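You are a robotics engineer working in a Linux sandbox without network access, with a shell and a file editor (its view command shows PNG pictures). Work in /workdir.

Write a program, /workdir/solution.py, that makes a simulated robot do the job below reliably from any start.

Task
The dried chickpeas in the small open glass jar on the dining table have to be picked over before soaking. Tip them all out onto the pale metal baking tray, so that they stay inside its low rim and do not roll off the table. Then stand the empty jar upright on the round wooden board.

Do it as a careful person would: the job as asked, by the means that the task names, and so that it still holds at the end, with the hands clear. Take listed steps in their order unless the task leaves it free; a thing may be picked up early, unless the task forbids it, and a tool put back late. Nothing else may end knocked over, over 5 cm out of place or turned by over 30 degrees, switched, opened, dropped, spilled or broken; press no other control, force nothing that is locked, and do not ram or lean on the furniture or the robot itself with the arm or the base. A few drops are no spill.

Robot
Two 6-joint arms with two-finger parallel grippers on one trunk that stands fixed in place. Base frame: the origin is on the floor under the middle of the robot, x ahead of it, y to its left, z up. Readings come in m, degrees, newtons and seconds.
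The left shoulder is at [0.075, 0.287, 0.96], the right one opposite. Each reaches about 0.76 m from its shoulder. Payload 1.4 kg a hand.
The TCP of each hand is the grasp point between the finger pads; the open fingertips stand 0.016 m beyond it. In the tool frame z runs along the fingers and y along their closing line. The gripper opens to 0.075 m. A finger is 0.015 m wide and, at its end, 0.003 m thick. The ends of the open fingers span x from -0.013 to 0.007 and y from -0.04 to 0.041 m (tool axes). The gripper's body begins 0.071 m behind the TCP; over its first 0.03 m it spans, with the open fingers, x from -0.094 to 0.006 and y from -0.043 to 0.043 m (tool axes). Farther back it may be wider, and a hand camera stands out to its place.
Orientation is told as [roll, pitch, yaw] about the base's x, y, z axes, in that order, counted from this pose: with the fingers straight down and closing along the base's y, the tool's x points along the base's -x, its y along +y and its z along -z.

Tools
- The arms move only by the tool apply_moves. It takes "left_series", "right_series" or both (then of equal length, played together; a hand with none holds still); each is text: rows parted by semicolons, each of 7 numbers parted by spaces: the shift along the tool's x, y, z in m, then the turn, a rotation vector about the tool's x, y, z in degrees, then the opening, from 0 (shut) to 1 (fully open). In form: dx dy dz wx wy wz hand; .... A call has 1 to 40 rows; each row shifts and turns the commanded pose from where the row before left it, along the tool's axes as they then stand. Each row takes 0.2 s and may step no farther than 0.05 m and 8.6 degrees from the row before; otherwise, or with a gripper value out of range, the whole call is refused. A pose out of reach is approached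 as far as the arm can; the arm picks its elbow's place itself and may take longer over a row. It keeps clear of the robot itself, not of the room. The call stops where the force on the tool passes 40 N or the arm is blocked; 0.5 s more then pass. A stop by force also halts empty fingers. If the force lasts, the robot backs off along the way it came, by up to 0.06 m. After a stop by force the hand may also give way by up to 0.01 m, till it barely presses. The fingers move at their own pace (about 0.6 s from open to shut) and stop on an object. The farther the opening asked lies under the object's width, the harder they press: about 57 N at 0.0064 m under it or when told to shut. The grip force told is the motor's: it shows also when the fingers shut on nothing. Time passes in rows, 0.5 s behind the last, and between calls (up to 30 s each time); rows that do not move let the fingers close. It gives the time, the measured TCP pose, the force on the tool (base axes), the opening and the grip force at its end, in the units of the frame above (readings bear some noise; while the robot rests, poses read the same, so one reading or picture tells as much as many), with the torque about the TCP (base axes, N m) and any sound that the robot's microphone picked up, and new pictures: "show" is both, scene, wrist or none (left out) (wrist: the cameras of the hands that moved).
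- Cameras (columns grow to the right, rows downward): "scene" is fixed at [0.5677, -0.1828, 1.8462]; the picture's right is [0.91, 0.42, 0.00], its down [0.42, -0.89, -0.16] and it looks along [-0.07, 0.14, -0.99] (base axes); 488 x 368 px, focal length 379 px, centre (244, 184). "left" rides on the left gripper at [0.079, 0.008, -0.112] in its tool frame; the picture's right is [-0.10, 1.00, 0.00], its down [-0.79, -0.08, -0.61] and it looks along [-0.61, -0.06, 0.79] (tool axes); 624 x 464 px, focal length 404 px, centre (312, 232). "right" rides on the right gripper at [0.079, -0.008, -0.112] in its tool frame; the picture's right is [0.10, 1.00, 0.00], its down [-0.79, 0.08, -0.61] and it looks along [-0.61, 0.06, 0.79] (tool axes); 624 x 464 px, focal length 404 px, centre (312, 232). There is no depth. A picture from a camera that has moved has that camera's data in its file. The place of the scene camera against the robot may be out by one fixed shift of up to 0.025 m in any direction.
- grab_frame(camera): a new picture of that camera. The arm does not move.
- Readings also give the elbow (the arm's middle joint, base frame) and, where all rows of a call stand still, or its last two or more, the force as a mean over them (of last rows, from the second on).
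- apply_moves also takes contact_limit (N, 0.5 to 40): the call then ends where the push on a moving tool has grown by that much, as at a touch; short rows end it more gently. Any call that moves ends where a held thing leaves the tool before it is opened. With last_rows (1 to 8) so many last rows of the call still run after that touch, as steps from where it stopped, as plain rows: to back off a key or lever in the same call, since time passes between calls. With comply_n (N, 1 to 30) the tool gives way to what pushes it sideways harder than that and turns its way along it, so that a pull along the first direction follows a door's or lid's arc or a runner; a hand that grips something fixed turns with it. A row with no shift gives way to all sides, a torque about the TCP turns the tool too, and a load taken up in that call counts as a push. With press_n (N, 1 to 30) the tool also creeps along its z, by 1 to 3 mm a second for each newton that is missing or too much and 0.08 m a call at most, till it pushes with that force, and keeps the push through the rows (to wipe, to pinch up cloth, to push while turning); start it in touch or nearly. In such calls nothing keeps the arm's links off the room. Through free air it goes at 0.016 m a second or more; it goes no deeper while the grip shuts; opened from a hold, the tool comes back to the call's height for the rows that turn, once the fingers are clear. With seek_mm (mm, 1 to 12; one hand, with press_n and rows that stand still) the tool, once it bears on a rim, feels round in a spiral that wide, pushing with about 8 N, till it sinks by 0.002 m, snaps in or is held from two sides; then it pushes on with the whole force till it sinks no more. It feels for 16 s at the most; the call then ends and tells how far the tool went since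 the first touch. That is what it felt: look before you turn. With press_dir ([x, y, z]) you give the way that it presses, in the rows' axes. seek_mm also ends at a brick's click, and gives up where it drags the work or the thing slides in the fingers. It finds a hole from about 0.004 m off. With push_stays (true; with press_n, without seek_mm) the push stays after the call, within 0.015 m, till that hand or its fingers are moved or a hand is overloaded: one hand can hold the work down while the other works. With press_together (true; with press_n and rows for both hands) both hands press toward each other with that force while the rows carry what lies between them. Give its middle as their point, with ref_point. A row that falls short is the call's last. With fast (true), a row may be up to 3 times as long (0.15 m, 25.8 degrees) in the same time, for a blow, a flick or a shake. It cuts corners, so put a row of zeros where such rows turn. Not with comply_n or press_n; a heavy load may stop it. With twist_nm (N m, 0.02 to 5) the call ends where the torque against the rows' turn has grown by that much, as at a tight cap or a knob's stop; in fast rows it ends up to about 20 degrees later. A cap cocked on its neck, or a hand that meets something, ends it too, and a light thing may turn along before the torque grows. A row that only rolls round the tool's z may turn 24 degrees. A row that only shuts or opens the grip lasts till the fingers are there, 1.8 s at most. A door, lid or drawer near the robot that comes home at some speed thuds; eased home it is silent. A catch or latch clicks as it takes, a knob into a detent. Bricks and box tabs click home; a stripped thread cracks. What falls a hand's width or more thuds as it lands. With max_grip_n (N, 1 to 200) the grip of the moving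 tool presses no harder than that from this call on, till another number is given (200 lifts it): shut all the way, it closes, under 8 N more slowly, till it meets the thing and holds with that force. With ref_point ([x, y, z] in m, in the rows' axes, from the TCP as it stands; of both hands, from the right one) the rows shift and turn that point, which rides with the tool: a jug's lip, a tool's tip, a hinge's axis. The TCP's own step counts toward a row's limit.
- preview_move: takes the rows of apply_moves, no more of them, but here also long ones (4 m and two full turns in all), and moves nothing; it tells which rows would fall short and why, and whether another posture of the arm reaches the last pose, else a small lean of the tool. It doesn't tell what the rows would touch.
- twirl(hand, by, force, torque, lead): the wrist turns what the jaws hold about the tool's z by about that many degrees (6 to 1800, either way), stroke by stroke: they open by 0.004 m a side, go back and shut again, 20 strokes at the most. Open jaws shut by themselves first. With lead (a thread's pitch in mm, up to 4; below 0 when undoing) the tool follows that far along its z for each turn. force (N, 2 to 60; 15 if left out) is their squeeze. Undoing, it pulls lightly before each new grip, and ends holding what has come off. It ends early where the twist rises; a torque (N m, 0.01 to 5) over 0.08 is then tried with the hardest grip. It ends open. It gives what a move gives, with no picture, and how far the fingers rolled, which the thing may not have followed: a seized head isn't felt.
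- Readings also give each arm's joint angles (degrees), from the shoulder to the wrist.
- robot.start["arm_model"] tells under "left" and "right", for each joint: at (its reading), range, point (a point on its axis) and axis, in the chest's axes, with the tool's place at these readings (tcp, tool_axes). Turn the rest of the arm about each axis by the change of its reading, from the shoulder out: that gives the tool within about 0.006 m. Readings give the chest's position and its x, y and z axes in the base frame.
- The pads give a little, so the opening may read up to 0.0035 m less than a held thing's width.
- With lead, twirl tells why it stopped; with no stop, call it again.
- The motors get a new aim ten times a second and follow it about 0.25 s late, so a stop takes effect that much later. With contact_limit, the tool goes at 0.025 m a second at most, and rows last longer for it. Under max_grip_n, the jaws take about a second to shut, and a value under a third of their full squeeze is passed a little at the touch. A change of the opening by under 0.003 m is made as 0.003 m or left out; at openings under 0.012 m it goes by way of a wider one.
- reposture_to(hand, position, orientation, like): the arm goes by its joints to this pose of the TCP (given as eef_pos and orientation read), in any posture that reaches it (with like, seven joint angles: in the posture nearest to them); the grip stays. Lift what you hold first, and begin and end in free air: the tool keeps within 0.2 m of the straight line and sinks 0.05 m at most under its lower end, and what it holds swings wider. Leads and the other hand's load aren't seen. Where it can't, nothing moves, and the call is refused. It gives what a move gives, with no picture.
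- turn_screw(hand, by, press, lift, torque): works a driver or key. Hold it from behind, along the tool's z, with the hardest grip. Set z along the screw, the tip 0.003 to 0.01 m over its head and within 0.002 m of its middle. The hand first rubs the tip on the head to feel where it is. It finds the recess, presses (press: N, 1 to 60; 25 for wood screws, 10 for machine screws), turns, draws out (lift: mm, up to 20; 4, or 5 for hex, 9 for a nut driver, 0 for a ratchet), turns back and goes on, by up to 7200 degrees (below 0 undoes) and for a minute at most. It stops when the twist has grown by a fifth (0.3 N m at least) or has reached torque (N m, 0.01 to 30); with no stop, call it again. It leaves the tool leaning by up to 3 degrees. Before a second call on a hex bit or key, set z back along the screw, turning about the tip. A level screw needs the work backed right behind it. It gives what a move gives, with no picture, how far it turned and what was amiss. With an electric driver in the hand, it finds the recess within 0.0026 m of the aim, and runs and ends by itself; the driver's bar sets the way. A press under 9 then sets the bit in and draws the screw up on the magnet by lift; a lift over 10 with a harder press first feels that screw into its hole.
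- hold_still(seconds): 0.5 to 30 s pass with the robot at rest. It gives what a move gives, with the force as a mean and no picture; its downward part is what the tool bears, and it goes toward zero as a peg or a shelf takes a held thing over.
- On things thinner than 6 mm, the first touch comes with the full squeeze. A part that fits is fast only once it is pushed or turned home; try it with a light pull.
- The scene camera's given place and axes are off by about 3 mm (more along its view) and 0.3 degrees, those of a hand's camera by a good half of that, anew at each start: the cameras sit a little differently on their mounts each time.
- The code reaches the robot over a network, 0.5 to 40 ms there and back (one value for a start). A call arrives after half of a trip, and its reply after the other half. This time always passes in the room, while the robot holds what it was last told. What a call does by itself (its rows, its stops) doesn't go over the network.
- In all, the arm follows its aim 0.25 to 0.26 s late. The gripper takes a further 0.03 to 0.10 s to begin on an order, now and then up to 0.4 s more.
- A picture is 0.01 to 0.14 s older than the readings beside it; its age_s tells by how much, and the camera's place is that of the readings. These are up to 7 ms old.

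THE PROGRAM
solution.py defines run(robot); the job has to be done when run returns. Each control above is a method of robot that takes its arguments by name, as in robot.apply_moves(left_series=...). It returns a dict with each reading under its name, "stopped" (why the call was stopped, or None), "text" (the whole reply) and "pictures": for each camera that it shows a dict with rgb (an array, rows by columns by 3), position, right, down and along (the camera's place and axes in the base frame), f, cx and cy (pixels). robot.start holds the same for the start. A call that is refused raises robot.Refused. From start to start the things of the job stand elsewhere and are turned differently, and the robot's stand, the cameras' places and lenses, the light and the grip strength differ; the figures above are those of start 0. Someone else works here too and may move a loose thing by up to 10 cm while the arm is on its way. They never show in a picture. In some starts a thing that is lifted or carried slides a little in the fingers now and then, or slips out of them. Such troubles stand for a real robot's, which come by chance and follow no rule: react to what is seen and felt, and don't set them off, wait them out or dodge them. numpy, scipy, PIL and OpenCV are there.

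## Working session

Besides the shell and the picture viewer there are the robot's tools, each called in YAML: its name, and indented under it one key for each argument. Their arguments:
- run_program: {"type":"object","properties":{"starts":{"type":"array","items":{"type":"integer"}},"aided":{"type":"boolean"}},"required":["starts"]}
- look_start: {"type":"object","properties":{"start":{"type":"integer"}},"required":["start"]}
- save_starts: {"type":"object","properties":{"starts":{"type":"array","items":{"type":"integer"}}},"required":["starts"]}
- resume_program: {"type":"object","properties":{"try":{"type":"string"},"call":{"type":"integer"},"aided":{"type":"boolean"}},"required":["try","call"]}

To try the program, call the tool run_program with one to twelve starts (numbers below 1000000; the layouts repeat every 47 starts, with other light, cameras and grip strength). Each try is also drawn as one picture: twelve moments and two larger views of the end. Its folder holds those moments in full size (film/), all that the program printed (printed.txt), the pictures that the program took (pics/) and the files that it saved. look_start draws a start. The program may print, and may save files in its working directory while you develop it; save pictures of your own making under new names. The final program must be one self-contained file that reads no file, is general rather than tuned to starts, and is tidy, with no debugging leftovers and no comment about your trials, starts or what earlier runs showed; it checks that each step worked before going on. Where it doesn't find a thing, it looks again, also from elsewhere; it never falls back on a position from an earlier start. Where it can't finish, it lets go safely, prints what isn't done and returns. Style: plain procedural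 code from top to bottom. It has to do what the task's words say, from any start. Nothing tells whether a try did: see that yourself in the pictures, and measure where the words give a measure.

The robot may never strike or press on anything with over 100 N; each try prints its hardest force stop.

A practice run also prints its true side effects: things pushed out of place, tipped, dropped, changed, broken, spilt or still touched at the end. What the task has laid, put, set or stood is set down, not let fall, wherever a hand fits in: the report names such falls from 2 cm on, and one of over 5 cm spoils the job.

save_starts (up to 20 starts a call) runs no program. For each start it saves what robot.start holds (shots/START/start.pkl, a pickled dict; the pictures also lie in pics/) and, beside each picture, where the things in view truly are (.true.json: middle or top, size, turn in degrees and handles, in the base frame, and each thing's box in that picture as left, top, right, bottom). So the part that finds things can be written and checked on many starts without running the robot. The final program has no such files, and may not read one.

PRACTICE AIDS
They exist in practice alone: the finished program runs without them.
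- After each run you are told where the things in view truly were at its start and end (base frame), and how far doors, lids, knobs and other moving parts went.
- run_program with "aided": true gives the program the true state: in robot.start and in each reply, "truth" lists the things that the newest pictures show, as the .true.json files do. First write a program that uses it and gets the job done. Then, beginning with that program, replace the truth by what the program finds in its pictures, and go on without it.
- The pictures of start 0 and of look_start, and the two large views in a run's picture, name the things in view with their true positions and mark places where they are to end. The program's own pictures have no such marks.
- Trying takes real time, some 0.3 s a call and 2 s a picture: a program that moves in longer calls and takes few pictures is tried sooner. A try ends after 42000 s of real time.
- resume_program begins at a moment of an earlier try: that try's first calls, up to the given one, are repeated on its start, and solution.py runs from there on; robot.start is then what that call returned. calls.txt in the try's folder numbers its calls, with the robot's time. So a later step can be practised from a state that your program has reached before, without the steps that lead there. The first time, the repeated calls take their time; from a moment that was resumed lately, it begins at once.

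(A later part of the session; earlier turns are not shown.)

View /workdir/runs/048_start619/film.png

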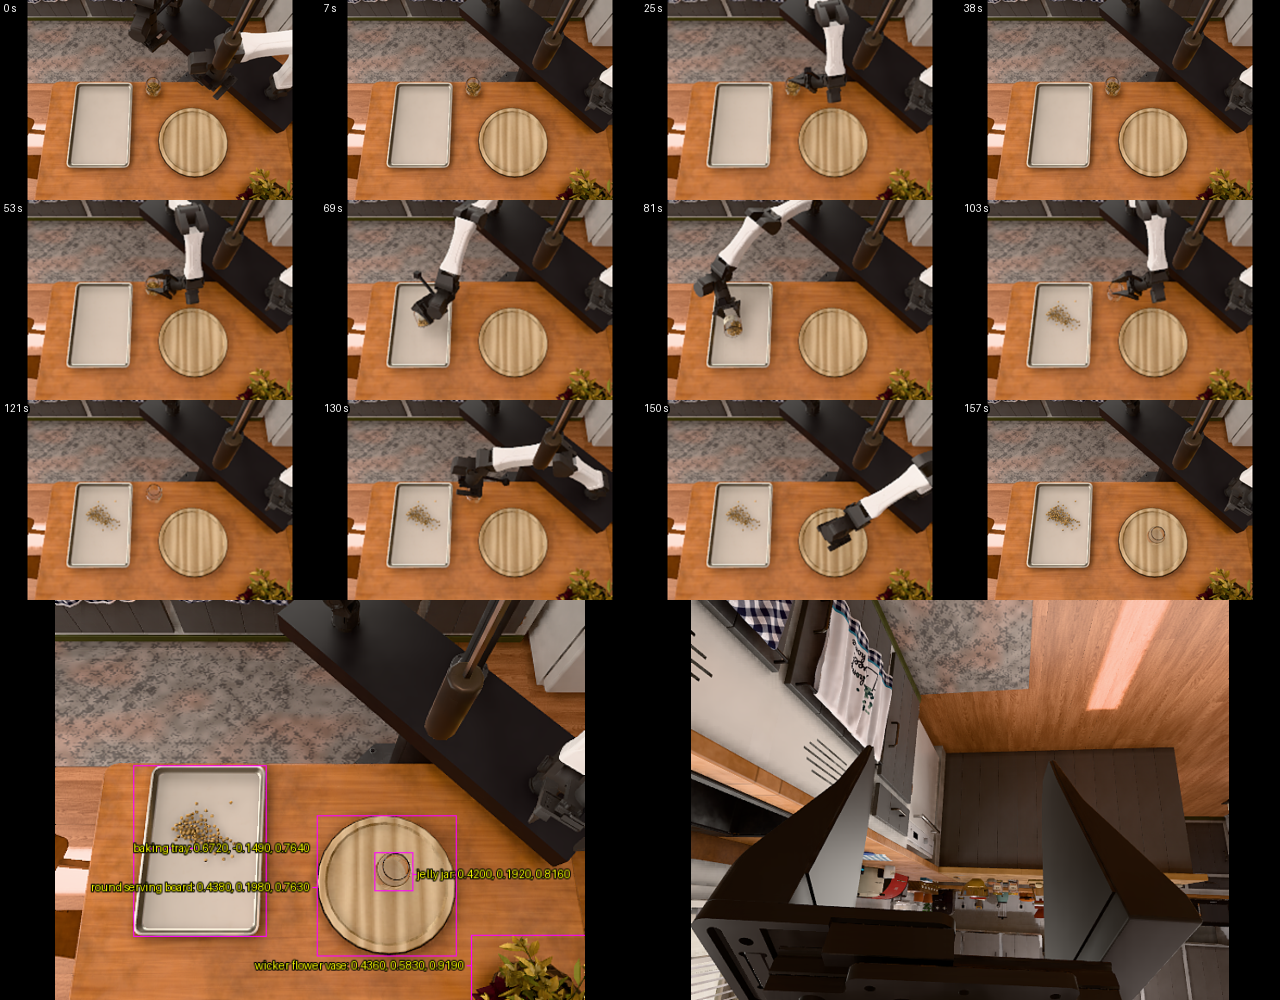

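View /workdir/pics/v048.png

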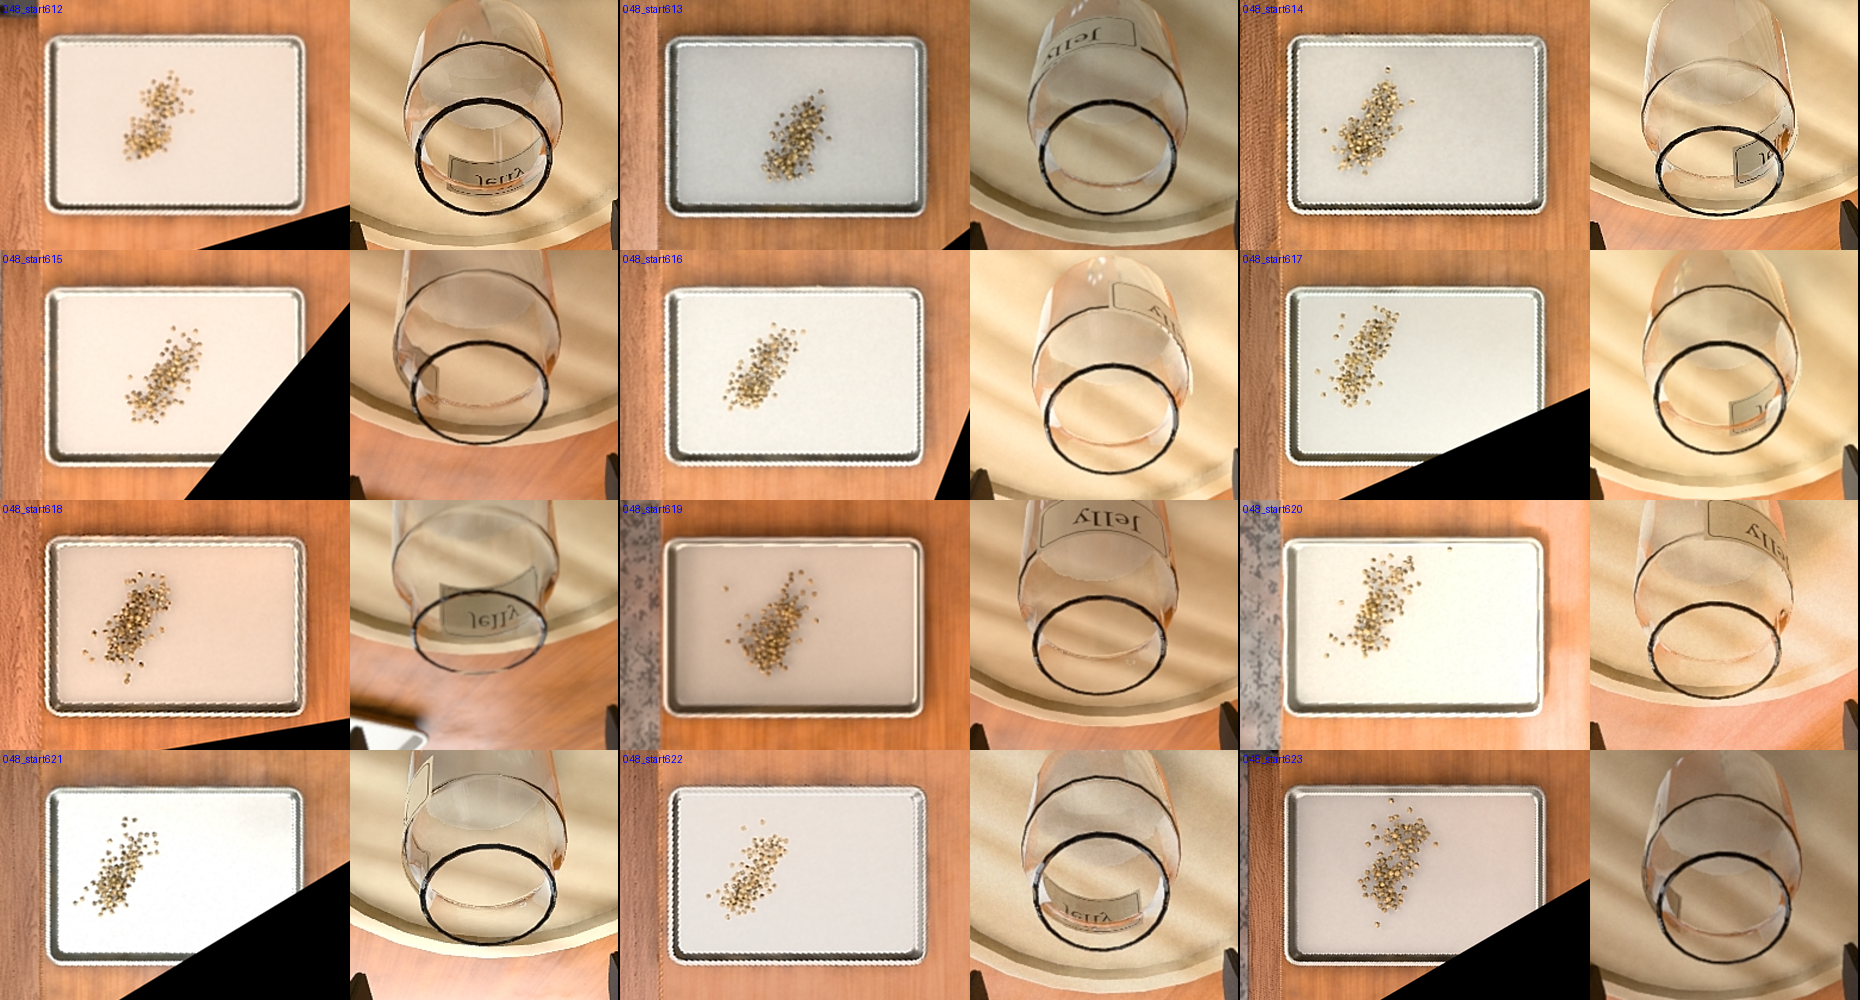

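View /workdir/runs/048_start615/film.png

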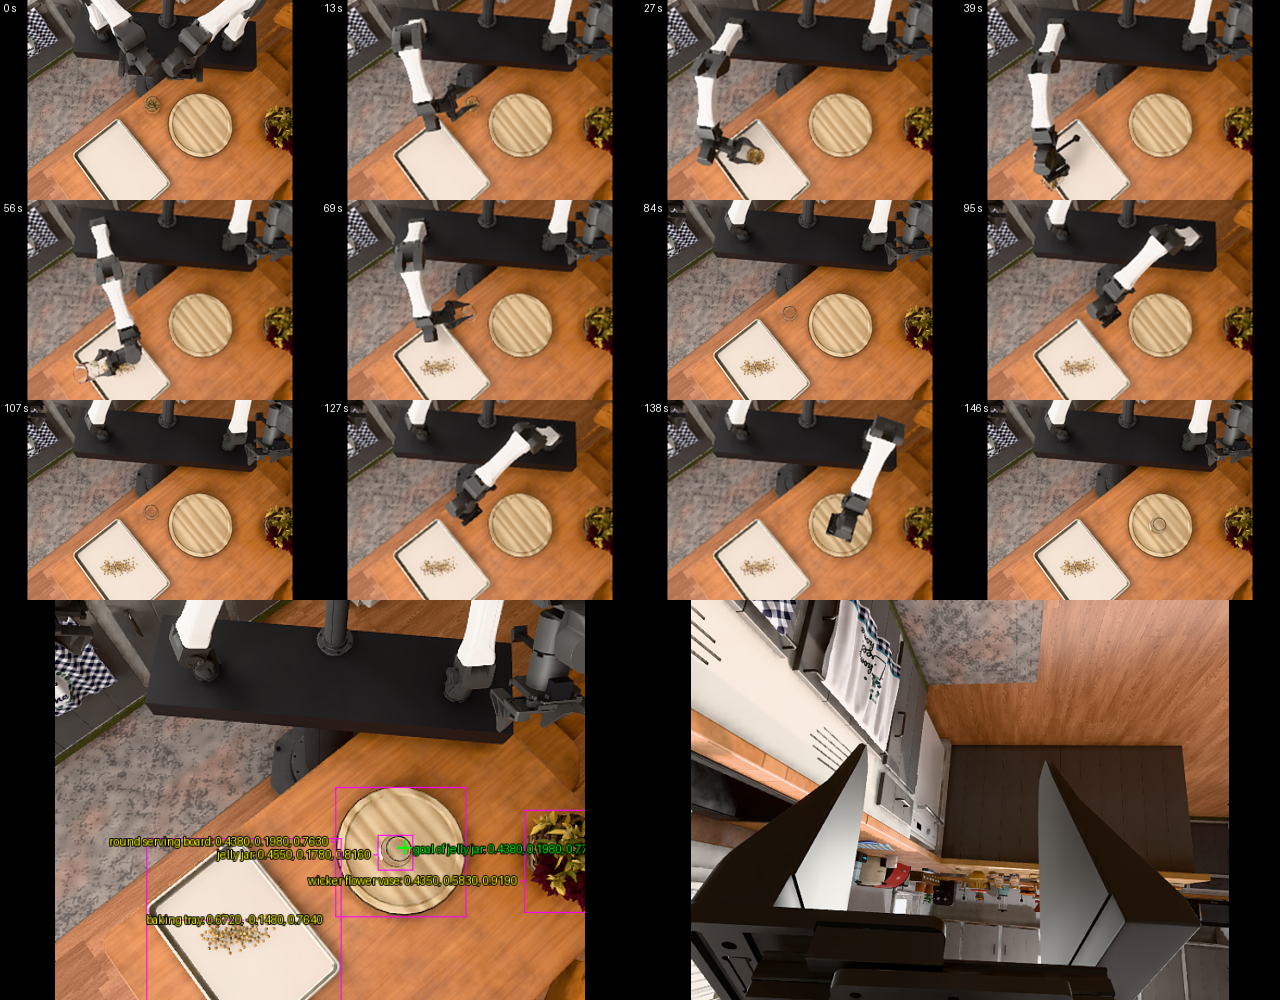

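```bash
cd /workdir && for r in runs/048_*; do cmp -s solution.py $r/solution.py && echo "$r same file" || echo "$r DIFFERENT"; done; grep -n "open(\|pickle\|truth\|imwrite\|time.sleep" solution.py | wc -l
```

```text
runs/048_start612 same file
runs/048_start613 same file
runs/048_start614 same file
runs/048_start615 same file
runs/048_start616 same file
runs/048_start617 same file
runs/048_start618 same file
runs/048_start619 same file
runs/048_start620 same file
runs/048_start621 same file
runs/048_start622 same file
runs/048_start623 same file
0
```

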